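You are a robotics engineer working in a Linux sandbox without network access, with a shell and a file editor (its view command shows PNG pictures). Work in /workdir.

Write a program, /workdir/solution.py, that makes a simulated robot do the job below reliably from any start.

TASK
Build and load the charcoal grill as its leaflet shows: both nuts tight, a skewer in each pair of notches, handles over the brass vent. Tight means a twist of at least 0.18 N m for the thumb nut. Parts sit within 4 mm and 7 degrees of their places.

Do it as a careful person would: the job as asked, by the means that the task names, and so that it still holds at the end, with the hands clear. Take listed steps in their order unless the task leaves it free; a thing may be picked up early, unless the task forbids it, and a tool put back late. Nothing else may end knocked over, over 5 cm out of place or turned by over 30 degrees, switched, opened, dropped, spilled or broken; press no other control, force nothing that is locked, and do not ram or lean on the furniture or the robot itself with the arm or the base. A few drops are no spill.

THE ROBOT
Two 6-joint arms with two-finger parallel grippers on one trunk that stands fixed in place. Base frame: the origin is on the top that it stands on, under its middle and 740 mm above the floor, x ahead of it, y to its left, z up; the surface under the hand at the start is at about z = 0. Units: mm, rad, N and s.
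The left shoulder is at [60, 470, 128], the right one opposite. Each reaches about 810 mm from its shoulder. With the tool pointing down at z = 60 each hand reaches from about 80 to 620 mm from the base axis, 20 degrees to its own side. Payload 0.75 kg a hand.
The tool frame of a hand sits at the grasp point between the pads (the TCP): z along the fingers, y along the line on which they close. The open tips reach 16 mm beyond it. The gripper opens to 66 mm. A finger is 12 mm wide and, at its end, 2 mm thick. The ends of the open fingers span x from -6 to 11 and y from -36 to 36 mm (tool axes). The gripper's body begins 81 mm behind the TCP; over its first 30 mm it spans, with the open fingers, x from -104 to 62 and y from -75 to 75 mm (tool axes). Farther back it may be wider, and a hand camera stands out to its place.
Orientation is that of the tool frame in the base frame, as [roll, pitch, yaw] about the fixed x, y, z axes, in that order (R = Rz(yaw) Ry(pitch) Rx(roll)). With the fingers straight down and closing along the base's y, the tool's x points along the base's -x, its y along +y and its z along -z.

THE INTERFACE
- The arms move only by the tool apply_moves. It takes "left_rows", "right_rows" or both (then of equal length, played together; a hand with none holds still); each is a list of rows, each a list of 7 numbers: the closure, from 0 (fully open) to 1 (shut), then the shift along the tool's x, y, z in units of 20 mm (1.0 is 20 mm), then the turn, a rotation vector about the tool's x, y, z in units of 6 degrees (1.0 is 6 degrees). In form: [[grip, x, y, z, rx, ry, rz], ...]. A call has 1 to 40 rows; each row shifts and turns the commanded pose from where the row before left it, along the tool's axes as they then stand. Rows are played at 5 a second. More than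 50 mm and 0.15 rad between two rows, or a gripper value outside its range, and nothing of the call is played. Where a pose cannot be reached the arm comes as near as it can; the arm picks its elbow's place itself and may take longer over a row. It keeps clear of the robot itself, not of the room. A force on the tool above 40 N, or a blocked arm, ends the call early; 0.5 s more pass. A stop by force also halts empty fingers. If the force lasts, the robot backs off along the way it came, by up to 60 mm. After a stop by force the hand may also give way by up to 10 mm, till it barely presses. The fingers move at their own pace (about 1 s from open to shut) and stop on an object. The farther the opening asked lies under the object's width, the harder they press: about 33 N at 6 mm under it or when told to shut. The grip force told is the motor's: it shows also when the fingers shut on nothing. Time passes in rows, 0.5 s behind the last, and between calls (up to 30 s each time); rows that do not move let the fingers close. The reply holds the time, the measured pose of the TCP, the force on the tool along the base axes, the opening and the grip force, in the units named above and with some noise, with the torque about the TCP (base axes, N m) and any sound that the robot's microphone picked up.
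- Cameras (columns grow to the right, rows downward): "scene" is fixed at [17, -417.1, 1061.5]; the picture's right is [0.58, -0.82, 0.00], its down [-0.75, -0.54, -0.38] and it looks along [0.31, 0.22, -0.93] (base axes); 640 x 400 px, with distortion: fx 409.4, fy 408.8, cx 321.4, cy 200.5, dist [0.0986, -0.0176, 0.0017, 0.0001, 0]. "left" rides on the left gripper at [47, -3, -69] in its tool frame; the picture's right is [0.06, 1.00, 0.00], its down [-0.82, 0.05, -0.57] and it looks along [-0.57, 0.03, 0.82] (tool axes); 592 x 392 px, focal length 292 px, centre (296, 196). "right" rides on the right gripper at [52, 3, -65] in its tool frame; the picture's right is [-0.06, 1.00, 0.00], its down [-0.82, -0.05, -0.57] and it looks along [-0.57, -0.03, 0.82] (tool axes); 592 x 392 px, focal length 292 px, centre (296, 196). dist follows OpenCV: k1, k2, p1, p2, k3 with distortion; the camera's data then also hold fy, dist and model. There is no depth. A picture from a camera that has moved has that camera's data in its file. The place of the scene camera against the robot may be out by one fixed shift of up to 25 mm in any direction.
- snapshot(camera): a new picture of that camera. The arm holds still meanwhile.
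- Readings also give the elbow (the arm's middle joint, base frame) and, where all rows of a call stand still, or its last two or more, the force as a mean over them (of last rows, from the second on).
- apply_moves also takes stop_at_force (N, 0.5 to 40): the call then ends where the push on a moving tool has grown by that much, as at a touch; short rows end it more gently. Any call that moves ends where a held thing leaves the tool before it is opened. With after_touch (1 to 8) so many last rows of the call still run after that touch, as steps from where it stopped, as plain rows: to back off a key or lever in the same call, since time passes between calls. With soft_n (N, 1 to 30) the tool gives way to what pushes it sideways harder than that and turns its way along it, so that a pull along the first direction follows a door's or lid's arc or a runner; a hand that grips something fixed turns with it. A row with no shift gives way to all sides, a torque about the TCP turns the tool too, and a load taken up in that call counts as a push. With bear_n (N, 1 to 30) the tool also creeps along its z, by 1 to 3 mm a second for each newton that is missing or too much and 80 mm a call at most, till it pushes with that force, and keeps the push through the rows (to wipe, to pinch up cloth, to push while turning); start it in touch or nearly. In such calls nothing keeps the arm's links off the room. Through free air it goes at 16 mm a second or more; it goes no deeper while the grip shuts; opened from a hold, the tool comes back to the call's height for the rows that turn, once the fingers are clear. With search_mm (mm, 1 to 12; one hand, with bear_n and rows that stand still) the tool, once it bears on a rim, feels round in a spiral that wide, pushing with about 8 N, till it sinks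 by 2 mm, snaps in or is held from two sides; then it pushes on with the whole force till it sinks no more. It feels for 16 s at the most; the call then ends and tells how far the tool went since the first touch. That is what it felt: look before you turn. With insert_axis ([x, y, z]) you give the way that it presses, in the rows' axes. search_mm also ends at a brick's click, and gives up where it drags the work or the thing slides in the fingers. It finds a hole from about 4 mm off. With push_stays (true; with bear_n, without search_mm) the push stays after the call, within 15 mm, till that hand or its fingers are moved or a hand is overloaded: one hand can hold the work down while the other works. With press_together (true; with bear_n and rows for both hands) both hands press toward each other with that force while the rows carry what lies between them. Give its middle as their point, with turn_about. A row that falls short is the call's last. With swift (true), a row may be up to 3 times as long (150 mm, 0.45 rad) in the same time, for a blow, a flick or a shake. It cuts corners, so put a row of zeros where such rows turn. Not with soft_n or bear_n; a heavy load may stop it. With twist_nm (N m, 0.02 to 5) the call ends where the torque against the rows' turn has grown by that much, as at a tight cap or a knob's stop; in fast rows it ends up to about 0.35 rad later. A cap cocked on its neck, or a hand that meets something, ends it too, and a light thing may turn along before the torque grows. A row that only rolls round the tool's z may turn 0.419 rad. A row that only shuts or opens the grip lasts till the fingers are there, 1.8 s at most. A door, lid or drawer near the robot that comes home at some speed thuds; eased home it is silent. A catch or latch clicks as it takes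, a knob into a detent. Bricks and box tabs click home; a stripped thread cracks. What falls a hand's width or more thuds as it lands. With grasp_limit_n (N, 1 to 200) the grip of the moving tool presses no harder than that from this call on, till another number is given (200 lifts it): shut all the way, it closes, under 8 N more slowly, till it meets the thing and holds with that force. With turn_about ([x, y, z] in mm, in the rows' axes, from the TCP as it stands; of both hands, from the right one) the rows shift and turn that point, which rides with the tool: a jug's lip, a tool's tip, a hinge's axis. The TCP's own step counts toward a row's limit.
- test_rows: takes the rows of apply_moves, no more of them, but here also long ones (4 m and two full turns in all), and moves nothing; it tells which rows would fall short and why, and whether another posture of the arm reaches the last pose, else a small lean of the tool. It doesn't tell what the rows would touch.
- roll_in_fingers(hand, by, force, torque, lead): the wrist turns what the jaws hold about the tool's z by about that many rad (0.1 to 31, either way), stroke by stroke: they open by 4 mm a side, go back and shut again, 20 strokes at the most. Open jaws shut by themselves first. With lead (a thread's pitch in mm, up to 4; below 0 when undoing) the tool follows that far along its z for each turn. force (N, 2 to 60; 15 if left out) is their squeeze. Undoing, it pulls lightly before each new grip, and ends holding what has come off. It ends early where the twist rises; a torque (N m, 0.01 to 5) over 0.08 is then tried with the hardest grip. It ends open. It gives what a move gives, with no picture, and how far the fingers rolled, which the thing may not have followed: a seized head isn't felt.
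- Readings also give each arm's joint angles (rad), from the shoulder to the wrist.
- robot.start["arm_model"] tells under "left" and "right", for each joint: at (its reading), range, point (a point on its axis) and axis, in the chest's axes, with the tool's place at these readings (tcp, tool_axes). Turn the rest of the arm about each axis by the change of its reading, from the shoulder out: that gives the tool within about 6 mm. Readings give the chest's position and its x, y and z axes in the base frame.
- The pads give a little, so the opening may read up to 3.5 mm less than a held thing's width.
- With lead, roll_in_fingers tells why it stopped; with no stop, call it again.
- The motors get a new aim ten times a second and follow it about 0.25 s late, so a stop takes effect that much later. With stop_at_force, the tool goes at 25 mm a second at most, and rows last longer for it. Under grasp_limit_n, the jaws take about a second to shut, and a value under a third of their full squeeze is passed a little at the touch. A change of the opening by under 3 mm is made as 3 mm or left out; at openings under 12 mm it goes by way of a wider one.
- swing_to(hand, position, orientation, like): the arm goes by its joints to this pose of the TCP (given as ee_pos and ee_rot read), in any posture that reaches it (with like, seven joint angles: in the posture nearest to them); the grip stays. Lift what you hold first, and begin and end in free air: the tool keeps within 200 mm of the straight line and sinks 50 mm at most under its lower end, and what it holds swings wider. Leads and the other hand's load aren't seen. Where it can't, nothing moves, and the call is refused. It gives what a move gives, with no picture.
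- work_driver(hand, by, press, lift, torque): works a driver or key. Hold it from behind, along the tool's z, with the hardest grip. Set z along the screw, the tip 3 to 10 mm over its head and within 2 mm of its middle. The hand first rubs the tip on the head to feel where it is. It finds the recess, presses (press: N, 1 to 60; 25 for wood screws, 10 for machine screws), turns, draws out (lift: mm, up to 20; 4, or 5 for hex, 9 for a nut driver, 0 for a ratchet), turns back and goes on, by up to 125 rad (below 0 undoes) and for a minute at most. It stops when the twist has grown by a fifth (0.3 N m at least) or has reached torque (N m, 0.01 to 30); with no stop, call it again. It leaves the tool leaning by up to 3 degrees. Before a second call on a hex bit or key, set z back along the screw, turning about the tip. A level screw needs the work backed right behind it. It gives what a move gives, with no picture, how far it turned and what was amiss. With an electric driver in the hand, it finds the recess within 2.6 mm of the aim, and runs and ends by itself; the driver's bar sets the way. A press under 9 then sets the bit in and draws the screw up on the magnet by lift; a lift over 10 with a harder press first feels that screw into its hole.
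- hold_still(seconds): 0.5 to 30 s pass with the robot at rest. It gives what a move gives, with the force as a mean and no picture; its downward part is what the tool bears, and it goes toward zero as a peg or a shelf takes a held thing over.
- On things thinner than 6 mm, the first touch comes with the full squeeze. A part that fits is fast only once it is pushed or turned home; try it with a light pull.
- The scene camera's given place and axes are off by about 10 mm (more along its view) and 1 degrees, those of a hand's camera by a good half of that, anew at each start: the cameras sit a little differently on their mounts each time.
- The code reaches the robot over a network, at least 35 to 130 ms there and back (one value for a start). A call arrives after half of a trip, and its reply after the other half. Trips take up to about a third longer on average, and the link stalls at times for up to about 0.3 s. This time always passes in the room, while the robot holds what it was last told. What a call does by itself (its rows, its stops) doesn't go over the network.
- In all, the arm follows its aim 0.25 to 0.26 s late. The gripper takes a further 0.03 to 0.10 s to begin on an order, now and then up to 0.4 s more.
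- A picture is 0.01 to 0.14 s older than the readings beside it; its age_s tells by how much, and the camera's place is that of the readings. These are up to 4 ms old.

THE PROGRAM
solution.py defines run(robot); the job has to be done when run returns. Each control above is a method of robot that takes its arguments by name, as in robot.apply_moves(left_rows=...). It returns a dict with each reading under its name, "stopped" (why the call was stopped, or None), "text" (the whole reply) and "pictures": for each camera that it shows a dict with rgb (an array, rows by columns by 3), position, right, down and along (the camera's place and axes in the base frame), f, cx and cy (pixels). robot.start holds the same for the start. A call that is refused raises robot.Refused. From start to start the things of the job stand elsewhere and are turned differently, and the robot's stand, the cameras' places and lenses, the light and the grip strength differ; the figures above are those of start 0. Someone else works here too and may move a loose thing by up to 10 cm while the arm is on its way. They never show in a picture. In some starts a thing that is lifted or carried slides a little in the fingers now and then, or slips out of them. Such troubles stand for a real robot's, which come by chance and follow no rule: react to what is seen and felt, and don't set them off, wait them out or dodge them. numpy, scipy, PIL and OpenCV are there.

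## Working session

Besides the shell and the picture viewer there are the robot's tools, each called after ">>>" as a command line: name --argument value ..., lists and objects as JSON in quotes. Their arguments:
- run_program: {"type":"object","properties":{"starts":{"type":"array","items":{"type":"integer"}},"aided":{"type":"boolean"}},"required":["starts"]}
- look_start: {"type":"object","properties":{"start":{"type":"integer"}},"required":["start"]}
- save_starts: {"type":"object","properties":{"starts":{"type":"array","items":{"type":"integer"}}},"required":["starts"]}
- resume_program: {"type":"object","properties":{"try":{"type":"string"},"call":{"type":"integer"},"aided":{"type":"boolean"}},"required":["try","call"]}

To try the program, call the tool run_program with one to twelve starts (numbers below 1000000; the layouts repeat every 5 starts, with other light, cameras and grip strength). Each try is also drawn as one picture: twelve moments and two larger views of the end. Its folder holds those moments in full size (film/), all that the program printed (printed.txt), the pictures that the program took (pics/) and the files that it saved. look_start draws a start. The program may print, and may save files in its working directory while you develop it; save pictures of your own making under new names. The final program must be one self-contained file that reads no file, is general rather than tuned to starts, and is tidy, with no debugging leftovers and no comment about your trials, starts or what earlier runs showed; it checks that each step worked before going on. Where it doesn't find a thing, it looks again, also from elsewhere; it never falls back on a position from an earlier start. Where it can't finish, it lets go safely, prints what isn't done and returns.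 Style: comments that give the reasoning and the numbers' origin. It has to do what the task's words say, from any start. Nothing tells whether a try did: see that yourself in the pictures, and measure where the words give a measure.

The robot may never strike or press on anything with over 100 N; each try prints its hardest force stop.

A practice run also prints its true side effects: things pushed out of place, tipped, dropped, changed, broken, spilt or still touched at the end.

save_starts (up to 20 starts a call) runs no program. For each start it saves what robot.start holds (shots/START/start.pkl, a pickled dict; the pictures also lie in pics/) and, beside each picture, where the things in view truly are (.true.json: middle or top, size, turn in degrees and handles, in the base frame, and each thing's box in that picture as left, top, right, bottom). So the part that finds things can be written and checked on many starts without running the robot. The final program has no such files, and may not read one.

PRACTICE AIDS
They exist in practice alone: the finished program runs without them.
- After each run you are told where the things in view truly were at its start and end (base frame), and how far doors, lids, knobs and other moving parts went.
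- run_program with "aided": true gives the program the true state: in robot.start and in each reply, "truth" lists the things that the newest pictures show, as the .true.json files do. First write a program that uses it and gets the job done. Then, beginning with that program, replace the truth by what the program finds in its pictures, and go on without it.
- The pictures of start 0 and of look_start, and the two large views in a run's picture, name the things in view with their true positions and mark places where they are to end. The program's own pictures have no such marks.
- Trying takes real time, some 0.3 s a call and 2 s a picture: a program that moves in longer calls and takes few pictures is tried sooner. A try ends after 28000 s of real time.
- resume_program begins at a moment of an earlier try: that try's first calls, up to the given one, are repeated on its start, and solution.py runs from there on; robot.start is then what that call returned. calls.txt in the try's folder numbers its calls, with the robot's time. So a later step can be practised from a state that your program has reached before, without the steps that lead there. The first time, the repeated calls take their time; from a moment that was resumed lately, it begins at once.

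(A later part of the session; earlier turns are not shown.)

```bash
cd /workdir && cat src/40_view.py src/50_find.py
```

```text
# ---------------------------------------------------------------- measuring in pictures

FIXED = np.array([1e-3] * 3 + [1e-6] * 3)
RESTING = np.array([20, 20, 0.02, 2e-4, 2e-4, 0.3])  # free to slide and turn on its support
ROUGHLY = np.array([20, 20, 2, 0.002, 0.002, 0.3])  # likewise, with the support's height in doubt


class Body:
    """One thing of the kit and where it is believed to be."""

    def __init__(self, kind, T):
        self.kind, self.shape, self.T = kind, SHAPES[kind], T


class View:
    """A hand camera's picture with the camera's pose T."""

    def __init__(self, picture, calibration):
        self.rgb, self.f = np.asarray(picture["rgb"]), picture["f"]
        self.centre = np.array([picture["cx"] - 0.5, picture["cy"]])  # in array indices
        self.calibration = calibration
        self.q = calibration.read_joints(self.stated_pose(picture) @ inv(calibration.mount))
        self.T = calibration.camera(self.q)
        self.image = cv2.GaussianBlur(self.rgb.astype(np.float32), (0, 0), 0.7)
        self.mask = np.zeros(self.rgb.shape[:2], np.uint8)

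    @staticmethod
    def stated_pose(picture):
        u, _, vt = np.linalg.svd(np.c_[picture["right"], picture["down"], picture["along"]])
        return pose(picture["position"], u @ vt)

    def pixels(self, seen):
        return seen[..., :2] / np.maximum(seen[..., 2:], 1) * self.f + self.centre

    def project(self, points):
        return self.pixels(carry(inv(self.T), points))

    def clear(self, uv, border=3, mask=None):
        """Which pixels lie in the picture and are not masked."""
        mask = self.mask if mask is None else mask
        ok = ((uv > border) & (uv < np.array(mask.shape[::-1]) - 1 - border)).all(-1)
        column, row = uv[ok].round().astype(int).T
        ok[ok] = mask[row, column] == 0
        return ok

    def silhouette(self, solids, T, grow):
        mask = np.zeros_like(self.mask)
        for corners in solids:
            seen = carry(inv(self.T) @ T, corners)
            ahead, behind = seen[seen[:, 2] > 5], seen[seen[:, 2] <= 5]
            if len(ahead):
                cuts = [a + (b - a) * (a[2] - 5) / (a[2] - b[2]) for a in ahead for b in behind]
                outline = self.pixels(np.vstack([ahead, *cuts])).round().astype(np.int32)
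                cv2.fillConvexPoly(mask, cv2.convexHull(outline), 1)
        return cv2.dilate(mask, np.ones((2 * grow + 1,) * 2, np.uint8))

    def visible(self, body, scene):
        """Indices of the body's edge points that this picture should show."""
        shape, eye = body.shape, carry(inv(body.T), self.T[:3, 3])
        rays = unit(shape.points - eye)
        left, right = (rays * shape.left).sum(1) < 0, (rays * shape.right).sum(1) < 0
        seen = carry(inv(self.T) @ body.T, shape.points)
        i = np.nonzero(np.where(shape.smooth, left != right, left | right) & (seen[:, 2] > 25)
                       & (np.abs((rays * shape.along).sum(1)) < 0.97) & self.clear(self.pixels(seen)))[0]
        if len(i):
            i = i[~shape.hides(eye, shape.points[i], -0.05)]
        for other in scene:
            if len(i) and other is not body:
                back = inv(other.T)
                i = i[~other.shape.hides(carry(back, self.T[:3, 3]), carry(back @ body.T, shape.points[i]), 0.3)]
        return i


class Edges:
    """What a picture shows across a body's expected edges, to `reach` pixels either side."""

    def __init__(self, view, body, index, reach):
        self.reach, self.index = reach, index
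        M = inv(view.T) @ body.T
        points = body.shape.points[index]
        seen = carry(M, points)
        uv = view.pixels(seen)
        along = unit(view.pixels(carry(M, points + 0.2 * body.shape.along[index])) - uv)
        across = np.c_[-along[:, 1], along[:, 0]]

        # Contrast in half-pixel steps, averaged over three lines side by side.
        line = uv[:, None] + 0.5 * np.arange(-2 * reach - 1, 2 * reach + 2)[:, None] * across[:, None]
        colour = sum(cv2.remap(view.image, (line + k * along[:, None]).astype(np.float32), None,
                               cv2.INTER_LINEAR, borderMode=cv2.BORDER_REPLICATE) for k in (-1.5, 0, 1.5)) / 3
        change = norm(colour[:, 2:] - colour[:, :-2], axis=2) * view.clear(line[:, 1:-1], 1)
        # Dividing by the root of the brightness evens out dark and bright parts.
        self.contrast = 4.6 * change / np.sqrt(colour[:, 1:-1].mean(2) + 6)

        # Peaks above the grain, placed to a fraction of a pixel by a parabola.
        a, b, c = change[:, :-2], change[:, 1:-1], change[:, 2:]
        peak = (b >= a) & (b > c) & (a > 0) & (c > 0) & (self.contrast[:, 1:-1] > 2.5)
        place = np.arange(1, 4 * reach) + 0.5 * (a - c) / np.minimum(a - 2 * b + c, -1e-6)
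        self.offsets = np.where(peak, place / 2 - reach, 0)
        self.strength = peak * np.minimum(self.contrast[:, 1:-1] / 15, 1)

        # How far each point moves across its edge per step of the body or of the camera.
        slope = np.c_[across, -(across * seen[:, :2]).sum(1) / seen[:, 2]] * view.f / seen[:, 2:]
        self.by_camera = -np.c_[slope, np.cross(seen, slope)]
        slope = slope @ M[:3, :3]
        self.by_body = np.c_[slope, np.cross(points, slope)]

    def match(self, expected, width):
        """Each point's best peak near the expected offset, and a weight for it."""
        weights = self.strength / (1 + ((self.offsets.T - expected).T / width) ** 2) ** 2
        rows, best = np.arange(len(weights)), weights.argmax(1)
        return self.offsets[rows, best], weights[rows, best]


COARSE_TO_FINE = ((7, 3.0), (4, 1.5), (3, 0.7))  # search reach and match width in pixels
WIDE_SEARCH = ((16, 8.0), *COARSE_TO_FINE)
STEADY = np.array([0.3] * 3 + [0.001] * 3)  # what a calibrated camera pose may still be off by


def fit(views, scene, free, landmarks=(), calibrations=(), slack=STEADY, stages=COARSE_TO_FINE):
    """Adjusts poses till the bodies' edges lie on those in the pictures.

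    `free` maps a body to how far it may be off, in its own axes. Landmarks stay put and
    steady the cameras, each of which may differ by `slack` from its calibrated pose. The
    calibrations given are refined along with the bodies.
    """
    spreads = [*free.values(), *[c.SPREAD for c in calibrations]]
    ends = np.cumsum([0] + [len(s) for s in spreads])
    slot = {item: slice(a, b) for item, a, b in zip([*free, *calibrations], ends, ends[1:])}
    stiffness = 1 / np.concatenate([[], *spreads]) ** 2
    anchors = {item: item.T for item in [*free, *views]}
    shown = [[(b, view.visible(b, scene)) for b in [*free, *landmarks]] for view in views]
    for reach, width in stages:
        drift = np.concatenate([[], *[between(anchors[b], b.T) for b in free], *[c.errors for c in calibrations]])
        terms = []
        for view, bodies in zip(views, shown):
            # Each view's unknowns are the shared ones followed by its own camera step.
            tie = np.c_[np.zeros((6, ends[-1])), np.eye(6)]
            if view.calibration in calibrations:
                tie[:, slot[view.calibration]] = -view.calibration.camera_slopes(view.q)
                anchors[view] = view.calibration.camera(view.q)
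            terms.append((tie / slack[:, None], between(view.T, anchors[view]) / slack,
                          [(b, Edges(view, b, i, reach)) for b, i in bodies if len(i)]))
        shared, own = np.zeros(ends[-1]), np.zeros((len(views), 6))
        for _ in range(5):
            H, g, blocks = np.diag(stiffness), -stiffness * drift, []
            for (tie, gap, seen), camera_step in zip(terms, own):
                A, b = tie.T @ tie, tie.T @ gap
                for body, edges in seen:
                    columns, J = np.arange(ends[-1], ends[-1] + 6), edges.by_camera
                    if body in free:
                        columns, J = np.r_[slot[body], columns], np.c_[edges.by_body, J]
                    offsets, weights = edges.match(J @ np.r_[shared, camera_step][columns], width)
                    A[np.ix_(columns, columns)] += J.T * weights @ J
                    b[columns] += J.T @ (weights * offsets)
                block = np.linalg.solve(A[-6:, -6:], np.c_[A[-6:, :-6], b[-6:]])
                H += A[:-6, :-6] - A[:-6, -6:] @ block[:, :-1]
                g += b[:-6] - A[:-6, -6:] @ block[:, -1]
                blocks.append(block)
            shared = np.linalg.solve(H, g)
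            own = [block[:, -1] - block[:, :-1] @ shared for block in blocks]
        for view, camera_step in zip(views, own):
            view.T = view.T @ step(camera_step)
        for body in free:
            body.T = body.T @ step(shared[slot[body]])
        for calibration in calibrations:
            calibration.errors = calibration.errors + shared[slot[calibration]]


def support(views, scene, body):
    """The share of the body's expected edges that the pictures show, and how many points were expected.

    A thing that has moved lengthwise still fits along most of its length, so the worst
    sixth of it makes up half of the result.
    """
    found, place = [], []
    for view in views:
        index = view.visible(body, scene)
        if len(index):
            found.extend(Edges(view, body, index, 3).match(0, 1.5)[1] > 0.17)
            place.extend(body.shape.points[index, 0])
    if not found:
        return 0.0, 0
    share, sixths = np.mean(found), np.linspace(body.shape.low[0], body.shape.high[0], 7)
    hits, expected = (np.histogram(place, sixths, weights=w)[0] for w in (np.array(found, float), None))
    return (share + ((hits + 10 * share) / (expected + 10)).min()) / 2, len(found)


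def refit(views, scene, body, spread, guesses=(), stages=WIDE_SEARCH):
    """Fits one body, and again from other guesses while its support is poor; returns that support."""
    results = []
    for k, guess in enumerate([body.T, *guesses]):
        body.T = guess
        fit(views, scene, {body: spread}, slack=FIXED, stages=stages)
        share = support(views, scene, body)[0]
        results.append((share + 0.08 * (k == 0), share, body.T))  # another guess must do clearly better
        if share > 0.72:
            break
    _, share, body.T = max(results, key=lambda result: result[0])
    return share


def beside(T, *distances):
    """Poses at these distances from T along its own x and y."""
    return [T @ shift(d * x, d * y) for d in distances for x, y in ((0, 1), (0, -1), (1, 0), (-1, 0))]


def calibrate_by_features(views, calibrations):
    """A first calibration that needs no known thing: rays to matching spots must meet."""
    sift, features = cv2.SIFT_create(500, contrastThreshold=0.02), []
    for view in views:
        spots, codes = sift.detectAndCompute(cv2.convertScaleAbs(16 * np.sqrt(view.image.mean(2))), 1 - view.mask)
        if len(spots) > 1:
            uv = np.array([s.pt for s in spots])
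            rays = unit(np.c_[(uv - view.centre) / view.f, np.ones(len(uv))])
            features.append((views.index(view), rays, np.sqrt(codes / codes.sum(1, keepdims=True))))
    pairs = []
    for (a, rays_a, codes_a), (b, rays_b, codes_b) in itertools.combinations(features, 2):
        unlike = 1 - codes_a @ codes_b.T
        best, ranked = unlike.argmin(1), np.partition(unlike, 1, axis=1)
        good = (ranked[:, 0] < 0.55 * ranked[:, 1]) & (unlike.argmin(0)[best] == np.arange(len(best)))
        pairs += [[a, b, *rays_a[k], *rays_b[best[k]]] for k in np.nonzero(good)[0]]
    pairs = np.array(pairs).reshape(-1, 8)
    first, second = pairs[:, :2].astype(int).T

    def misses(errors):
        change = dict(zip(calibrations, errors.reshape(len(calibrations), -1)))
        T = np.array([v.calibration.camera(v.q, change[v.calibration]) for v in views])
        ray_a = np.einsum("nij,nj->ni", T[first, :3, :3], pairs[:, 2:5])
        ray_b = np.einsum("nij,nj->ni", T[second, :3, :3], pairs[:, 5:8])
        baseline = T[second, :3, 3] - T[first, :3, 3]
        plane_a, plane_b = np.cross(baseline, ray_a), np.cross(baseline, ray_b)
        return views[0].f * (plane_a * ray_b).sum(1) / np.sqrt((plane_a ** 2 + plane_b ** 2).sum(1) + 1e-9)

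    spread = np.tile(Calibration.SPREAD, len(calibrations))
    x = np.zeros(len(spread))
    for width in (30, 20, 10, 5, 3, 2, 1.5, 1, 1, 1):
        miss = misses(x * spread)
        if width in (30, 5, 1.5):
            J = np.array([(misses((x + 0.01 * d) * spread) - miss) / 0.01 for d in np.eye(len(x))]).T
        weights = 1 / (width + miss ** 2 / width) ** 2
        x -= np.linalg.solve(J.T * weights @ J + np.eye(len(x)), J.T @ (weights * miss) + x)
    for calibration, change in zip(calibrations, (x * spread).reshape(len(calibrations), -1)):
        calibration.errors = calibration.errors + change
    for view in views:
        view.T = view.calibration.camera(view.q)


# ---------------------------------------------------------------- finding things

def tints(rgb):
    """Sorts colours by their red and blue against green, which light and shade hardly change."""
    level = np.log(rgb + 4.0)
    red, blue = level[..., 0] - level[..., 1], level[..., 2] - level[..., 1]
    green = (red < -0.11) & (blue < -0.04) & (red + blue < -0.24)
    warm = (red > 0) & (red - blue > 0.2)
    return {"green": green, "grey": ~green & (red - blue < 0.3), "clay": warm | (rgb.min(-1) > 170),
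            "brass": (blue < -0.45) & (red > 0) & (red < 0.45), "red": (red > 0.4) & (blue > -0.25)}


TINT = {"long brick": "clay", "short brick": "clay", "nut": "brass", "skewer": "red"}  # all else is grey


class Survey:
    """Pictures laid onto level planes: an edge agrees in all of them only at its own height."""

    CELL, BINS, LEVEL = 1.5, 12, 3.0  # mm per cell, directions of an edge, mm between planes

    def __init__(self, views, known, area):
        self.views, self.origin = views, np.array(area[::2], float)
        self.size = tuple(int(n) for n in (area[1::2] - self.origin) / self.CELL)
        self.open = [1 - np.max([v.mask] + [v.silhouette(b.shape.solids, b.T, 2) for b in known], axis=0)
                     for v in views]
        self.edge_maps, self.tint_maps = {}, {}

    def laid(self, z):
        """Yields each view's window on the plane, its colours there and where they count."""
        cells = np.array([[self.CELL, 0, self.origin[0]], [0, self.CELL, self.origin[1]], [0, 0, z], [0, 0, 1]])
        for view, unmasked in zip(self.views, self.open):
            # Rays flatter than 35 degrees are too coarse to be of use.
            foot, radius = (view.T[:2, 3] - self.origin) / self.CELL, 1.4 * (view.T[2, 3] - z) / self.CELL
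            lens = np.array([[view.f, 0, view.centre[0]], [0, view.f, view.centre[1]], [0, 0, 1]])
            H, flags = lens @ inv(view.T)[:3] @ cells, cv2.WARP_INVERSE_MAP
            valid = cv2.warpPerspective(unmasked, H, self.size, flags=flags)
            valid &= cv2.circle(np.zeros_like(valid), (int(foot[0]), int(foot[1])), max(0, int(radius)), 1, -1)
            valid = cv2.erode(valid, np.ones((5, 5), np.uint8))
            x, y, w, h = cv2.boundingRect(valid)
            if min(w, h) > 8:
                window, H = np.s_[y:y + h, x:x + w], H @ [[1, 0, x], [0, 1, y], [0, 0, 1]]
                yield window, cv2.warpPerspective(view.image, H, (w, h), flags=flags | cv2.INTER_LINEAR), valid[window]

    def edges(self, z):
        """For each direction, the share of the views that show such an edge at height z."""
        if z not in self.edge_maps:
            total = np.zeros((self.BINS + 1, *self.size[::-1]), np.float32)
            for window, colours, valid in self.laid(z):
                root = np.sqrt(colours + 6)
                dx, dy = cv2.Sobel(root, -1, 1, 0), cv2.Sobel(root, -1, 0, 1)
                cos, sin = (cv2.transform(m, np.ones((1, 3))) for m in (dx * dx - dy * dy, 2 * dx * dy))
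                power = cv2.magnitude(cos, sin) + 1e-6
                strength = np.clip(np.sqrt(power) / 4 - 0.25, 0, 1) * valid
                for k, angle in enumerate(np.arange(self.BINS) * 2 * np.pi / self.BINS):
                    aligned = cv2.addWeighted(cos, -np.cos(angle), sin, -np.sin(angle), 0) / power
                    total[k][window] += np.clip(5 * aligned - 3.6, 0, 1) * strength
                total[-1][window] += valid
            self.edge_maps[z] = (255 * total[:-1] / (total[-1] + 0.7)).astype(np.uint8)
        return self.edge_maps[z]

    def tint(self, name, z):
        """The share of the views that show this tint at height z."""
        if (name, z) not in self.tint_maps:
            total = np.zeros((2, *self.size[::-1]), np.float32)
            for window, colours, valid in self.laid(z):
                total[0][window] += tints(colours)[name] * valid
                total[1][window] += valid
            self.tint_maps[name, z] = (255 * total[0] / (total[1] + 0.1)).astype(np.uint8)
        return self.tint_maps[name, z]

    def gather(self, maps, points):
        """For each cell, the mean of the maps at these offsets from it."""
        total, (w, h) = np.zeros(self.size[::-1], np.uint16), self.size
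        for values, (x, y) in zip(maps, (points[:, :2] / self.CELL).round().astype(int)):
            if abs(x) < w and abs(y) < h:
                total[max(0, -y):h - max(0, y), max(0, -x):w - max(0, x)] += \
                    values[max(0, y):h + min(0, y), max(0, x):w + min(0, x)]
        return total.astype(np.float32) / (255 * len(points))

    def candidates(self, kind, shape, lie, count):
        """The likeliest poses of a thing that lies in this way, with their scores."""
        up = lie[2, :3]
        points, along = carry(lie, shape.points), shape.along @ lie[:3, :3].T
        left, right = shape.left @ up > 0.01, shape.right @ up > 0.01
        outline = ((left != right) & (np.abs(along[:, 2]) < 0.1)
                   & ~shape.hides(1e4 * up, shape.points, -0.05))
        levels = (points[:, 2] / self.LEVEL).round() * self.LEVEL
        outline &= (levels[:, None] == levels[outline]).mean(1) > 0.12
        outline = np.nonzero(outline)[0]
        outline = outline[np.linspace(0, len(outline) - 1, 60).astype(int)]
        ring = np.array([(x, y, 0) for x in (-1, -0.5, 0, 0.5, 1) for y in (-1, 0, 1) if 1 in (abs(x), abs(y))])
        ring *= points.max(0) + 8

        best, yaws = np.zeros((2, *self.size[::-1]), np.float32)
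        for yaw in np.arange(0, np.pi * (2 if kind == "skewer" else 1), 2.5 / shape.radius):
            bins = ((np.arctan2(along[:, 1], along[:, 0]) + yaw) / np.pi * self.BINS).round().astype(int)
            score = self.gather([self.edges(levels[i])[bins[i] % self.BINS] for i in outline],
                                carry(turn(z=yaw), points[outline]))
            if kind != "skewer":  # those lie on a tray; all else has the green table round it
                score *= 0.5 + 0.5 * self.gather([self.tint("green", 0)] * len(ring), carry(turn(z=yaw), ring))
            yaws[score > best] = yaw
            best = np.maximum(best, score)
        best *= 0.3 + 0.7 / 255 * cv2.blur(self.tint(TINT.get(kind, "grey"), levels[outline].max()), (7, 7))
        found = []
        for _ in range(count):
            _, score, _, (x, y) = cv2.minMaxLoc(best)
            found.append((score, flat(*self.origin + self.CELL * np.array([x, y]), 0, yaws[y, x]) @ lie))
            cv2.circle(best, (x, y), 12, 0, -1)
        return found

    def leaflet(self):
        """The leaflet's pose, from the notch that it cuts out of the table's green."""
        green, y = self.tint("green", 0), np.linspace(-204, 204, 24)
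        inside = np.array([(4, v) for v in y] + [(x, s * 204) for x in (10, 20, 30, 40) for s in (-1, 1)])
        outside = np.array([(-4, v) for v in y] + [(x, s * 218) for x in (0, 5, 10, 15) for s in (-1, 1)])
        options = []
        for yaw in np.arange(-20, 20, 0.8) * DEG:
            R = turn(z=yaw)[:2, :2]
            contrast = self.gather([green] * 32, outside @ R.T) - self.gather([green] * 32, inside @ R.T)
            _, score, _, cell = cv2.minMaxLoc(contrast)
            options.append((score, *self.origin + self.CELL * np.array(cell), 0, yaw))
        score, *place = max(options)
        return [Body("leaflet", flat(*place))] if score > 0.4 else []

    def walls(self):
        """A wall may stand wherever the table is seen to end, ahead and on the right."""
        green = cv2.morphologyEx((self.tint("green", 0) > 128).astype(np.uint8), cv2.MORPH_OPEN, np.ones((7, 7)))
        rim = cv2.convexHull(cv2.findNonZero(green))[:, 0] * self.CELL + self.origin
        middle, walls = (rim.min(0) + rim.max(0)) / 2, []
        for side in (0, -90):
            reach, yaw = min((((rim - middle) @ turn(z=yaw)[:2, 0]).max(), yaw)
                             for yaw in (side + np.arange(-8, 8, 0.25)) * DEG)
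            walls.append(Body("wall", flat(*middle, 0, yaw) @ shift(x=reach)))
        return walls


def colours(views, scene, body, points):
    """The colours that the views show at these points of the body, where nothing hides them."""
    found, points = [], carry(body.T, points)
    for view in views:
        uv = view.project(points)
        shown = view.clear(uv) & (carry(inv(view.T), points)[:, 2] > 25)
        for other in {body, *scene}:
            shown &= ~other.shape.hides(carry(inv(other.T), view.T[:3, 3]), carry(inv(other.T), points), -0.05)
        found.extend(view.image[tuple(uv[shown].round().astype(int).T[::-1])])
    return np.array(found).reshape(-1, 3)


def gap(shape, T, body):
    """A lower bound on the distance between a shape at pose T and a body, up to 30 mm."""
    least, M = 30.0, inv(body.T) @ T
    centre = carry(M, shape.centre)
    if norm(centre - centre.clip(body.shape.low, body.shape.high)) < shape.radius + least:
        for points, other in ((carry(M, shape.points), body.shape), (carry(inv(M), body.shape.points), shape)):
            near = points[((points > other.low - 30) & (points < other.high + 30)).all(1)]
            if len(near):
                least = min(least, other.distance(near).min())
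    return least


# Tall and telling things come first, so that they are masked while the others are sought.
SEARCH_ORDER = ("case", "long brick", "short brick", "nut", "skewer", "clamp", "rest", "grate", "log")


def discover(views, scene, wanted, area):
    """Bodies for as many of the wanted kinds as the views show in the area."""
    known, missing = list(scene), list(wanted)

    def has_room(body):
        return all(gap(body.shape, body.T, other) > -3 for other in known)

    # What is missed at first often shows in a second round, with all else masked.
    for kind in SEARCH_ORDER * (2 if len(wanted) > 1 else 1):
        if kind not in missing:
            continue
        options, lie = [], shift(z=TRAY * (kind == "skewer"))
        for score, T in Survey(views, known, area).candidates(kind, SHAPES[kind], lie, missing.count(kind) + 4):
            body = Body(kind, T)
            if score > 0.12 and has_room(body):
                share = refit(views, known, body, ROUGHLY, stages=COARSE_TO_FINE)
                if 0.4 < share < 0.7:
                    share = refit(views, known, body, ROUGHLY, beside(T, 6), COARSE_TO_FINE)
                options.append((share, score, body))
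        dbg(kind, [(round(float(a), 2), round(b, 2)) for a, b, c in options])
        for share, score, body in sorted(options, key=lambda o: -o[0] ** 3 * o[1]):
            if kind in missing and share > 0.6 and has_room(body):
                known.append(body)
                missing.remove(kind)
    return known[len(scene):]
```

```bash
cd /workdir && cat src/60_arm.py src/70_bench.py
```

```text
# ---------------------------------------------------------------- moving one arm

class Trouble(Exception):
    """A step did not work out."""


@functools.lru_cache(maxsize=None)
def hand_shape(opening):
    """Fingers, slide bar, camera, bracket and wrist in the tool frame."""
    return Shape(finger_solids(opening) + [box(-25, 25, -75, 75, -115, -81), box(25, 64, -25, 25, -115, -64),
                                           box(-104, -25, -35, 35, -150, -93), box(-40, 40, -40, 40, -230, -115)], 8)


class Arm:
    """One arm, moved by where its tool truly is to be."""

    def __init__(self, robot, side):
        self.robot, self.side, self.outward = robot, side, 1 if side == "left" else -1
        reading = self.reading(robot.start)
        mount = inv(reading) @ View.stated_pose(robot.start["pictures"][side])
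        self.calibration = Calibration(shift(60, 470 * self.outward, 128), mount)
        self.aim, self.aim_known = reading, False  # the commanded pose, in the readings' terms
        self.closure, self.at_ease = 0.0, True
        self.elbow_room = np.inf  # from the shoulder to a wall beside it
        self.learnt_lag = np.zeros((2, 6))  # per joint, for turning down and up
        self.held, self.hold = None, None  # the part in the fingers and its pose in the tool frame
        self.origin = None  # where that part was taken from
        self.note(robot.start)

    def reading(self, reply):
        return pose(reply[self.side + "_ee_pos"], Rotation.from_euler("xyz", reply[self.side + "_ee_rot"]).as_matrix())

    def note(self, reply):
        self.q = self.calibration.read_joints(self.reading(reply))
        self.opening, self.angles = reply[self.side + "_opening"], reply[self.side + "_joint angles"]
        if self.held:
            self.held.T = self.tool @ self.hold

    @property
    def tool(self):
        return self.calibration.tool(self.q)

    @property
    def lost_hold(self):
        return bool(self.held) and self.opening < PARTS[self.held.kind].width / 4

    def joints_for(self, T):
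        return self.calibration.joints_for(T)

    def leeway(self, q):
        """The room that a posture leaves, in mm: for the elbow before a wall's sill, and for the
        joints (50 mm to the rad) before limits that lie a little inside their ranges."""
        elbow_out = self.outward * (300 * np.sin(q[1]) + 27) * np.sin(q[0]) + 24 * abs(np.cos(q[0])) + 87
        spare = np.minimum(q - (-2, -0.9, 0.62, -2.5, 0.3, -2.9), (2, 1.15, 2.9, 2.5, 2.1, 2.9) - q)
        return min(self.elbow_room - elbow_out, 50 * spare.min())

    def reaches(self, T, leeway=0):
        return self.leeway(self.joints_for(T)) > leeway

    def lag(self, q, ways):
        """How far the aim must lead each joint for it to reach q, turning in these ways (-1 to 1).

        Shoulder and elbow sag by 2.7 mrad per N m. Friction holds every joint back by a few
        mrad more; what these figures miss is learnt from the readings.
        """
        torques = weight_torques(q, PARTS[self.held.kind].mass if self.held else 0)
        friction = np.array([1.7, 4.5 + 1.25 * abs(torques[1]), 8, 2, 4, 2]) / 1000
        down, up = self.learnt_lag
        return ways * friction - torques * [0, 0.0027, 0.0027, 0, 0, 0] + down + (up - down) * (1 + ways) / 2

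    def row(self, d=np.zeros(6)):
        return [self.closure, *(d / np.repeat((20, 6 * DEG), 3)).tolist()]

    def apply(self, rows, **options):
        """Plays rows; returns why the robot stopped early, if it did."""
        for k in range(0, len(rows), 40):
            reply = self.robot.apply_moves(**{self.side + "_rows": rows[k:k + 40]}, **options)
            self.note(reply)
            if reply["stopped"]:
                self.aim, self.aim_known, self.at_ease = self.reading(reply), False, False
                return reply["stopped"]
        return None

    def play(self, aims, still=0):
        """Leads the aim through these postures, in rows that keep under the limits for a row."""
        poses = [self.aim]
        for q in aims:
            start = self.calibration.read_joints(poses[-1])
            for count in itertools.count(1):
                leg = [self.calibration.read_pose(p) for p in np.linspace(start, q, count + 1)]
                if all(norm(d[:3]) < 35 and norm(d[3:]) < 0.13 for d in map(between, leg, leg[1:])):
                    break
            poses += leg[1:]
        poses += poses[-1:] * still
        self.aim, self.at_ease = poses[-1], False
        stopped = self.apply([self.row(d) for d in map(between, poses, poses[1:])])
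        if self.lost_hold:
            raise Trouble(f"a {self.held.kind} slipped out of the fingers")
        if stopped:
            raise Trouble(f"the {self.side} arm was {stopped}")

    def spin(self, to, lead=0.0, **options):
        """Turns the last joint alone to an angle, advancing by `lead` a turn; returns why it stopped early."""
        angle = to - self.calibration.read_joints(self.aim)[5]
        advance, roll = np.array([[0, 0, lead / (2 * np.pi), 0, 0, 0], [0, 0, 0, 0, 0, 1]]) * angle
        count = int(abs(angle) / 0.3) + 1
        self.aim = self.aim @ step(advance + roll)
        return self.apply([self.row(advance)] * bool(lead) + [self.row(roll / count)] * count, **options)

    def neutral_aim(self):
        """The aim at which the arm stays where it is without pushing on anything."""
        return self.calibration.read_pose(self.q + self.lag(self.q, 0))

    def reset_aim(self):
        """Sets the commanded pose outright: the robot doesn't tell it, and a sum of many rows drifts."""
        self.aim = self.neutral_aim()
        self.note(self.robot.swing_to(hand=self.side, position=self.aim[:3, 3].tolist(), like=list(self.angles),
                                      orientation=Rotation.from_matrix(self.aim[:3, :3]).as_euler("xyz").tolist()))
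        self.aim_known = True

    def swing(self, postures):
        """Goes through the postures by the joints, in free air."""
        if not self.aim_known:
            self.reset_aim()
        self.play([q + self.lag(q, np.sign(q - before)) for before, q in zip([self.q, *postures], postures)], still=2)

    def glide(self, *poses, pace=10, learn=False):
        """Moves the tool straight from pose to pose at `pace` mm a row."""
        if not all(self.reaches(T, -8) for T in poses):
            raise Trouble(f"the {self.side} arm can't reach there")
        postures, ways = [self.q], []
        for start, end in zip([self.tool, *poses], poses):
            way = between(start, end)
            count = int(max(norm(way[:3]), 100 * norm(way[3:])) / pace) + 1
            for k in range(1, count + 1):
                postures.append(self.joints_for(start @ step(way * k / count)))
                ways.append(np.clip((postures[-1] - postures[-2]) * count / 0.002, -1, 1))
        # The first row only takes up the friction, so that all joints set off together.
        self.play([q + self.lag(q, w) for q, w in zip(postures, [ways[0], *ways])], still=1)
        if learn and self.aim_known:
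            share = 0.18 + 0.1 * np.outer((-1, 1), ways[-1])
            self.learnt_lag += share * np.clip(postures[-1] - self.q, -0.008, 0.008)
            dbg('LAG', self.side, self.held and self.held.kind, self.q, ways[-1], self.calibration.read_joints(self.aim), postures[-1] - postures[-2])
        dbg('   glide', (self.tool[:3, 3] - poses[-1][:3, 3]).round(1), np.degrees(between(poses[-1], self.tool)[3:]).round(1), ((postures[-1] - self.q) * 1000).round(1), ways[-1].round())

    def settle(self, T, tolerance=0.7):
        """Comes down to T through free air, and again from above while the readings lie beside it."""
        self.glide(T, learn=True)
        for _ in range(3):
            if norm((self.tool[:3, 3] - T[:3, 3]) * (1, 1, 0.5)) > tolerance:
                self.glide(shift(z=6) @ T, T, learn=True)

    def feel_down(self, distance):
        """Goes on down after a descent, in short steps; False as soon as the tool lags behind.

        No joint turns back meanwhile, so friction stays as it is and only a touch adds to the lag.
        """
        lag = 0
        for _ in range(round(distance / 1.5)):
            start = self.tool
            change = self.joints_for(shift(z=-1.5) @ start) - self.joints_for(start)
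            self.play([self.calibration.read_joints(self.aim) + change])
            lag = max(0, lag + 1.5 + (self.tool - start)[2, 3])
            dbg('    feel', (self.tool - start)[:3, 3], round(lag, 1))
            if lag > 2:  # from 3.5 mm on a clamp tips in the fingers
                return False
        return True

    def set_fingers(self, opening, squeeze=200):
        """Works the fingers, first easing the arm so that it neither sinks nor springs aside."""
        before = self.aim
        if not self.at_ease:
            self.aim, self.at_ease = self.neutral_aim(), True
        easing = self.row(between(before, self.aim))
        self.closure = float(np.clip(1 - opening / 66, 0, 1))
        self.apply([easing, self.row(), self.row()], grasp_limit_n=squeeze)

    def wait(self, seconds):
        self.note(self.robot.hold_still(seconds=seconds))

    def twist(self):
        """Turns the nut between the fingers on a little; True if it bears the twist asked for."""
        reply = self.robot.roll_in_fingers(hand=self.side, by=2.0, force=40, lead=PITCH, torque=TWIST)
        self.note(reply)
        self.aim, self.aim_known, self.at_ease = self.neutral_aim(), False, True
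        self.set_fingers(46)
        slipping = re.search(r"slip, at about ([0-9.]+)", reply["text"])
        return "rose to the torque" in reply["text"] or bool(slipping) and float(slipping[1]) >= 0.2

    def look(self):
        view = View(self.robot.snapshot(camera=self.side)["pictures"][self.side], self.calibration)
        view.mask = view.silhouette(finger_solids(self.opening), self.calibration.tool(view.q), 4)
        return view


# ---------------------------------------------------------------- both arms at the table

KIT = ["case", "grate"] + ["long brick", "skewer"] * 4 + ["log"] * 3 + ["short brick", "clamp", "nut", "rest"] * 2
TABLE = np.array([20, 820, -700, 480])  # the area within the arms' reach: x from, to, y from, to
CARRY_HEIGHT = 90  # hands and loads travel above the tallest loose part, a standing brick

Grip = collections.namedtuple("Grip", "awkwardness T opening")
FAIR = 3  # the greatest awkwardness of a grip that is fit to build with


@functools.lru_cache(maxsize=None)
def grips(kind):
    """Tool poses in the part's frame with their openings, the least awkward first."""
    part, found = PARTS[kind], []
    for yaw, pitch, lean, slide, opening in itertools.product(
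            part.turns, (0, 7, -7, 15, -15, 25, -25, 35, -35, 48, -48), range(-part.lean, part.lean + 1, 3),
            {part.slide * k / 2 for k in range(-2, 3)}, part.openings):
        T = (flat(*part.tips, yaw * DEG) @ shift(x=slide) @ DOWN
             @ turn(y=pitch * DEG) @ turn(x=lean * DEG) @ shift(-2, 0, -16))
        lowest = carry(T, np.vstack(finger_solids(opening)))[:, 2].min()
        # Only a skewer shows in the fingers how far a leaning grip has rolled it.
        makeshift = abs(slide) > 40 or (lean != 0 and kind != "skewer")
        found.append(Grip(abs(pitch) / 15 + abs(lean) / 9 + abs(slide) / 25 + FAIR * makeshift,
                          shift(z=max(0, 2 - lowest)) @ T, opening))
    return sorted(found, key=lambda grip: (grip.awkwardness, -grip.opening))


class Bench:
    """Knows what lies where, and moves the arms between those things."""

    def __init__(self, robot):
        self.right, self.left = Arm(robot, "right"), Arm(robot, "left")
        self.random = np.random.default_rng(0)
        self.loose, self.built = [], []
        self.own_body = [Body("mast", np.eye(4)), *[Body("arm stand", shift(60, y)) for y in (-470, 470)]]
        # Till the room has been measured, it is taken to be cramped.
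        self.room = [Body("clutter", shift(z=130)), Body("wall", flat(590, 0)), Body("wall", flat(0, -555, 0, -np.pi / 2))]
        self.right.elbow_room = 115

    @property
    def things(self):
        return self.built + self.loose

    @property
    def scene(self):
        return self.things + [b for b in self.room if b.kind == "leaflet"]

    @property
    def missing(self):
        return list((collections.Counter(KIT) - collections.Counter(b.kind for b in self.things)).elements())

    # ---- finding a way

    def clearance(self, T, opening, load=None, hold=None, load_counts=True):
        """How far a hand at T, and the load that it holds, stay from everything else."""
        others = [b for b in self.things + self.room + self.own_body if b is not load]
        movers = [(hand_shape(round(opening)), T)] + ([(load.shape, T @ hold)] if load and load_counts else [])
        return min(gap(shape, at, body) for shape, at in movers for body in others)

    def lowest(self, arm, T):
        points = carry(T, hand_shape(round(arm.opening)).corners)
        if arm.held:
            points = np.vstack([points, carry(T @ arm.hold, arm.held.shape.corners)])
        return points[:, 2].min()

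    def raised(self, arm, T, by):
        """The tool pose so far above T, leaning about the fingertips where the arm needs that."""
        radial = unit((T - arm.calibration.shoulder)[:2, 3])
        tips = shift(*carry(T, (0, 0, 16)))
        options = []
        for lean in np.array([0, -3, 3, -6, 6, -10, 10, -15, 15]) * DEG:
            options.append(shift(z=by) @ tips @ turn(-lean * radial[1], lean * radial[0]) @ inv(tips) @ T)
            if arm.reaches(options[-1]):
                return options[-1]
        return max(options, key=lambda P: arm.leeway(arm.joints_for(P)))

    def detours(self, arm, goal, tries):
        """Yields postures to go by: the goal itself, then ever higher above both ends, then any nearby."""
        yield goal
        for by, q in itertools.product((25, 60, 110), (arm.q, goal)):
            yield arm.joints_for(self.raised(arm, arm.calibration.tool(q), by))
        for _ in range(tries):
            bend = self.random.normal((0, 0, -0.1, 0, 0, 0), (0.15, 0.25, 0.2, 0.15, 0.2, 0.5))
            bend[2] -= 1.3 * bend[1]  # the elbow opens as the shoulder goes forward, which keeps the height
            yield arm.q + (goal - arm.q) * np.clip(self.random.uniform(-0.3, 1.3), 0, 1) + bend

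    def route(self, arm, goal, tries=800):
        """Postures that lead to the goal posture clear of everything, or None."""
        def room_at(q):
            T = arm.calibration.tool(q)
            return self.clearance(T, arm.opening, arm.held, arm.hold), self.lowest(arm, T), arm.leeway(q)

        def passable(a, b):
            way = np.linspace(b, a, int(np.abs((b - a) * (20, 20, 20, 10, 10, 5)).max()) + 2, endpoint=False)
            return all((room_at(q) >= needed).all() for q in way)

        needed = np.min([(15, CARRY_HEIGHT, 0), room_at(arm.q), room_at(goal)], axis=0) - 3
        # Paths grow from both ends till one posture is reached from both.
        trees = [[arm.q]], [[goal]]
        for via in self.detours(arm, goal, tries):
            joined = []
            for tree in trees:
                nearest = sorted(tree, key=lambda path: norm((path[-1] - via)[:5]))[:4]
                for path in sorted(nearest, key=len):
                    if passable(path[-1], via):
                        tree.append(path + [via])
                        joined.append(path)
                        break
            if len(joined) == 2:
                return joined[0][1:] + [via] * (via is not goal) + joined[1][::-1]
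        return None

    @staticmethod
    def rest_posture(arm):
        return arm.joints_for(shift(380, 380 * arm.outward, 220) @ DOWN)

    def go(self, arm, goal):
        postures = self.route(arm, goal)
        if postures is None:
            raise Trouble(f"the {arm.side} arm finds no free way")
        arm.swing(postures)

    def travel(self, arm, T):
        self.park(self.left if arm is self.right else self.right)
        self.go(arm, arm.joints_for(T))
        arm.reset_aim()

    def park(self, arm):
        if np.abs(arm.q - self.rest_posture(arm)).max() > 0.2:
            self.go(arm, self.rest_posture(arm))

    # ---- looking

    def look_at(self, arm, point, side=None):
        """A picture of the point from some free viewpoint, toward `side` of it if given; or no picture."""
        self.park(self.left if arm is self.right else self.right)
        if arm.closure and not arm.held:
            arm.set_fingers(66)
        for _ in range(3000):
            yaw, pitch, roll, distance = self.random.uniform((-np.pi, -0.6, -0.3, 220), (np.pi, 0.5, 0.3, 340))
            eye = arm.calibration.mount[:3, 3] + distance * np.array([-0.3, 0, 0.95])
            T = flat(*point, yaw) @ turn(y=pitch) @ DOWN @ turn(x=roll) @ shift(*-eye)
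            q = arm.joints_for(T)
            if (arm.leeway(q) > 0 and T[1, 3] < 340 and self.lowest(arm, T) > 140
                    and (side is None or unit(carry(T, arm.calibration.mount[:3, 3]) - point) @ side > 0.3)
                    and self.clearance(T, arm.opening, arm.held, arm.hold) > 12):
                postures = self.route(arm, q, 4)
                if postures:
                    arm.swing(postures)
                    return [arm.look()]
        return []

    def nearest_arm(self, point):
        return self.left if point[1] > 40 else self.right

    def sweep(self, every=1):
        """Pictures of the whole table, each arm covering its side."""
        targets = ([(self.right, x, y) for y in (-480, -400, -280, -160, -60, 30) for x in (230, 340, 470)]
                   + [(self.left, x, y) for y in (270, 170, 70, -60) for x in (200, 350, 480)])
        return [view for arm, x, y in targets[self.random.integers(every)::every]
                for view in self.look_at(arm, (x, y, 20))]

    def survey(self):
        """Looks the table over from many postures, which also calibrates arms and cameras."""
        views, calibrations = self.sweep(), [self.right.calibration, self.left.calibration]
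        calibrate_by_features(views, calibrations)
        table = Survey(views, [], TABLE)
        leaflet, walls = table.leaflet(), table.walls()
        self.room[1:] = leaflet + walls
        self.right.elbow_room = -carry(inv(walls[1].T) @ self.right.calibration.shoulder,
                                       self.right.calibration.errors[6:9])[0]
        for more in (True, True, False):
            self.loose += discover(views, self.loose + leaflet + walls + self.own_body, self.missing, TABLE)
            if not (self.missing and more):
                break
            views += self.sweep(2)
        for body in self.loose:
            body.T = flat(*body.T[:2, 3], body.T[2, 3] * (body.kind == "skewer"), yaw_of(body.T))
            self.tell_ends(views, body)
        for _ in range(2):
            fit(views, self.scene, {b: ROUGHLY if b.kind == "skewer" else RESTING for b in self.loose},
                calibrations=calibrations)
        self.room = leaflet + walls
        dbg('survey', len(views), 'elbow room', self.right.elbow_room, self.missing, [(b.kind, b.T[:3, 3].round(), round(yaw_of(b.T) / DEG), round(float(support(views, self.scene, b)[0]), 2) if b in self.loose else 0) for b in self.loose + self.room])
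        return views

    def tell_ends(self, views, body):
        """A clamp's outline is the same both ways round; its dark hole tells them apart."""
        if body.kind == "clamp":
            here, opposite = (colours(views, self.scene, body, [(0, y, 15)]) for y in (-15.5, 15.5))
            if len(here) and len(opposite) and here.mean() > opposite.mean():
                body.T = body.T @ turn(z=np.pi)

    def gone(self, views, body):
        """Whether the views show plainly that a part no longer lies where it is believed to."""
        share, count = support([v for v in views if norm((v.T - body.T)[:2, 3]) < 220], self.scene, body)
        return count > 60 and share < 0.3

    def search(self, kind, near=None):
        """Looks for a part, round the point where it was last and then all over, and for whatever else has moved."""
        views = []
        for radius in (None, None) if near is None else (60, 150, None):
            if radius:
                for angle in self.random.uniform(0, 2) + np.arange(4) * np.pi / 2:
                    point = np.clip(near + radius * turn(z=angle)[:3, 0], (140, -500, 20), (520, 330, 20))
                    views += self.look_at(self.nearest_arm(near), point)
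                area = np.repeat(near[:2], 2) + (radius + 100 + SHAPES[kind].radius) * np.array([-1, 1, -1, 1])
            else:
                views, area = views + self.sweep(2), TABLE
            self.loose = [b for b in self.loose if not self.gone(views, b)]
            dbg('searching', self.missing, near)
            for body in discover(views, self.things + self.room + self.own_body, self.missing, area):
                dbg('refound', body.kind, body.T[:3, 3], yaw_of(body.T) / DEG)
                self.tell_ends(views, body)
                self.loose.append(body)
            dbgv(views[-4:], self.things, 'search')
            if kind not in self.missing:
                return

    def lose(self, body):
        self.loose.remove(body)
        self.search(body.kind, body.T[:3, 3])

    def check(self, arm, body):
        """Measures a part anew from where the hand is, and makes sure that nothing near it has been moved."""
        views, before = [arm.look()], body.T
        if refit(views, self.scene, body, RESTING, beside(before, 6)) < 0.5:
            body.T, moved = before, [body]
        else:
            moved = [b for b in self.loose if self.gone(views, b)]
        dbg(' check', body.kind, between(before, body.T), [(b.kind, *np.round(support(views, self.scene, b), 2).tolist()) for b in self.loose if norm((b.T - body.T)[:3, 3]) < 150])
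        dbgv(views[0], self.things, 'check')
        if moved:
            self.lose(moved[0])
            raise Trouble(f"a {moved[0].kind} was not where it had been")

    def lift_clear(self, arm):
        """Raises the hand and its load straight up to where they may travel."""
        T = arm.tool
        above = {by: self.raised(arm, T, by) for by in range(max(0, int(CARRY_HEIGHT - self.lowest(arm, T))), 140, 5)}
        by = max((by for by in above if arm.reaches(above[by], -2)), default=0,
                 key=lambda by: min(12, self.clearance(above[by], arm.opening, arm.held, arm.hold)))
        if by:
            arm.glide(self.raised(arm, T, by / 2), above[by], pace=15)

    # ---- taking and putting down

    def fits(self, arm, body, at, grip, opening, margin):
        """Whether the hand can come down on, and rise from, the part if that lies `at`."""
        T, rise = at @ grip, max(CARRY_HEIGHT - at[2, 3], 35)
        poses = itertools.chain([T, shift(z=10) @ T], (self.raised(arm, T, by) for by in (rise / 2, rise)))
        return all(arm.reaches(P) and self.clearance(P, opening, body, load_counts=False) > margin for P in poses)

    def ways_to_take(self, arm, body, at, options, margins=(4, 1.5)):
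        """Yields those of the grips that the arm has on the part: fair ones first, and roomy ones."""
        for makeshift, margin, grip in itertools.product((False, True), margins, options):
            if makeshift == (grip.awkwardness > FAIR) and self.fits(arm, body, at, grip.T, grip.opening, margin):
                yield grip

    def take(self, arm, body, grip):
        """Picks the part up, after a last look at it from just above."""
        part = PARTS[body.kind]
        dbg(' grip', arm.side, grip.opening, (np.arcsin(grip.T[2, :2]) / DEG).round(), carry(grip.T, (2, 0, 16)).round())
        T = body.T @ grip.T
        self.travel(arm, self.raised(arm, T, max(35, CARRY_HEIGHT + 10 - carry(T, (0, 0, 16))[2])))
        arm.set_fingers(grip.opening, part.squeeze)
        self.check(arm, body)
        arm.settle(shift(z=body.shape.high[2] - part.tips[2] + 4) @ body.T @ grip.T, 1.5)
        arm.settle(body.T @ grip.T, 1.2)
        arm.set_fingers(0, part.squeeze)
        dbg(' gripped', body.kind, arm.opening)
        if not -5 < arm.opening - part.width < 3.5:
            arm.set_fingers(grip.opening)
            raise Trouble(f"the fingers missed the {body.kind}")
        # Shutting centres the part between the fingers and squares it to them.
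        tips = shift(*carry(grip.T, (2, 0, 11)))
        hold = inv(arm.tool) @ body.T @ tips
        across = hold[:3, :3] @ unit(grip.T[:3, 1] * (1, 1, 0.5))
        hold = pose(hold[:3, 3] * (1, 0, 1), turn(*np.cross(across, (0, 1, 0)))[:3, :3] @ hold[:3, :3]) @ inv(tips)
        arm.held, arm.hold, arm.origin = body, hold, body.T
        self.lift_clear(arm)
        self.measure_hold(arm)

    def measure_hold(self, arm):
        """Looks how the part lies in the fingers, between which it may slide and swivel."""
        view, body = arm.look(), arm.held
        roll = {"skewer": 0.1, "clamp": 0.04}.get(body.kind, 0.015)  # these two are held by thin edges
        spread = np.abs(arm.hold[:3, :3].T) @ np.array([[3, 0.7, 3], [roll, 0.06, 0.015]]).T
        slid = [arm.tool @ shift(x, 0, z) @ turn(y=swivel) @ arm.hold
                for x, z, swivel in ((0, 6, 0), (0, 12, 0), (0, 0, 0.2), (0, 0, -0.2), (7, 0, 0), (-7, 0, 0))]
        share = refit([view], self.scene, body, spread.T.ravel(), slid)
        dbg(' hold', body.kind, between(arm.tool @ arm.hold, body.T) * [1, 1, 1, 57, 57, 57], round(float(share), 2), arm.opening)
        dbgv(view, self.things, 'hold')
        if share < 0.4:
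            raise Trouble(f"the {body.kind} does not lie right in the fingers")
        arm.hold = inv(arm.tool) @ body.T
        return view

    @staticmethod
    def lower(arm, goal, press):
        """Lowers the held part onto its goal; returns how far above the goal it has stopped."""
        left = arm.held.T[2, 3] - goal[2, 3]
        while True:
            aim = max(left - 12, -press)
            arm.glide(shift(z=aim) @ goal @ inv(arm.hold), pace=5)
            before, left = left, arm.held.T[2, 3] - goal[2, 3]
            if aim == -press or left > before - 6:
                return left

    def let_go(self, arm, opening):
        arm.set_fingers(opening, PARTS[arm.held.kind].squeeze)
        arm.held = None
        self.lift_clear(arm)

    def free_spots(self, body):
        """Yields poses for the part on the open table between the arms, the handiest first."""
        points = sorted(itertools.product(range(120, 400, 20), range(-60, 141, 20)),
                        key=lambda p: np.hypot(p[0] - 60, 470 + abs(p[1])) + 0.5 * max(0, 200 - p[0]))
        for (x, y), yaw, flip in itertools.product(points, (0, 30, -30, 60, -60, 90), (0, 1)):
            spot = flat(x, y, 0, yaw * DEG + np.pi * (flip + (body.T[0, 0] < 0)))
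            if all(gap(body.shape, spot, b) > 20 for b in self.scene + self.own_body if b is not body):
                yield spot

    def plan_regrip(self, body, wanted):
        """An arm, a grip and a spot for bringing the part to where the right hand has a wanted grip on it."""
        ways = sorted(((arm, grip) for arm in (self.left, self.right)
                       for grip in itertools.islice(self.ways_to_take(arm, body, body.T, grips(body.kind)), 3)),
                      key=lambda way: way[1].awkwardness)
        for allowance, (arm, grip) in itertools.product((0.5, FAIR), ways):
            options = [g for g in wanted if g.awkwardness <= wanted[0].awkwardness + allowance]
            for spot in itertools.islice(self.free_spots(body), 300):
                if (self.fits(arm, body, spot, grip.T, PARTS[body.kind].width + 10, 8)
                        and next(self.ways_to_take(self.right, body, spot, options, [8]), None)):
                    return arm, grip, spot
        return None

    def put_aside(self, arm):
        """Lays the held part on a free spot, or back where it came from."""
        body, grip = arm.held, inv(arm.hold)
        spots = [] if body.kind == "skewer" else self.free_spots(body)  # food goes back on its tray
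        self.put_down(arm, next((s for s in spots if self.fits(arm, body, s, grip, arm.opening + 10, 8)), arm.origin))

    def put_down(self, arm, spot):
        body = arm.held
        dbg(' spot', spot[:2, 3], round(yaw_of(spot) / DEG))
        self.travel(arm, self.raised(arm, spot @ inv(arm.hold), CARRY_HEIGHT))
        with contextlib.suppress(Trouble):  # it has to go down however it lies
            self.measure_hold(arm)
        T = spot @ inv(arm.hold)
        arm.glide(self.raised(arm, T, CARRY_HEIGHT / 2), shift(z=6) @ T, pace=15, learn=True)
        self.lower(arm, spot, 2)
        self.let_go(arm, PARTS[body.kind].width + 10)
        body.T = flat(*body.T[:2, 3], spot[2, 3], yaw_of(body.T))
```

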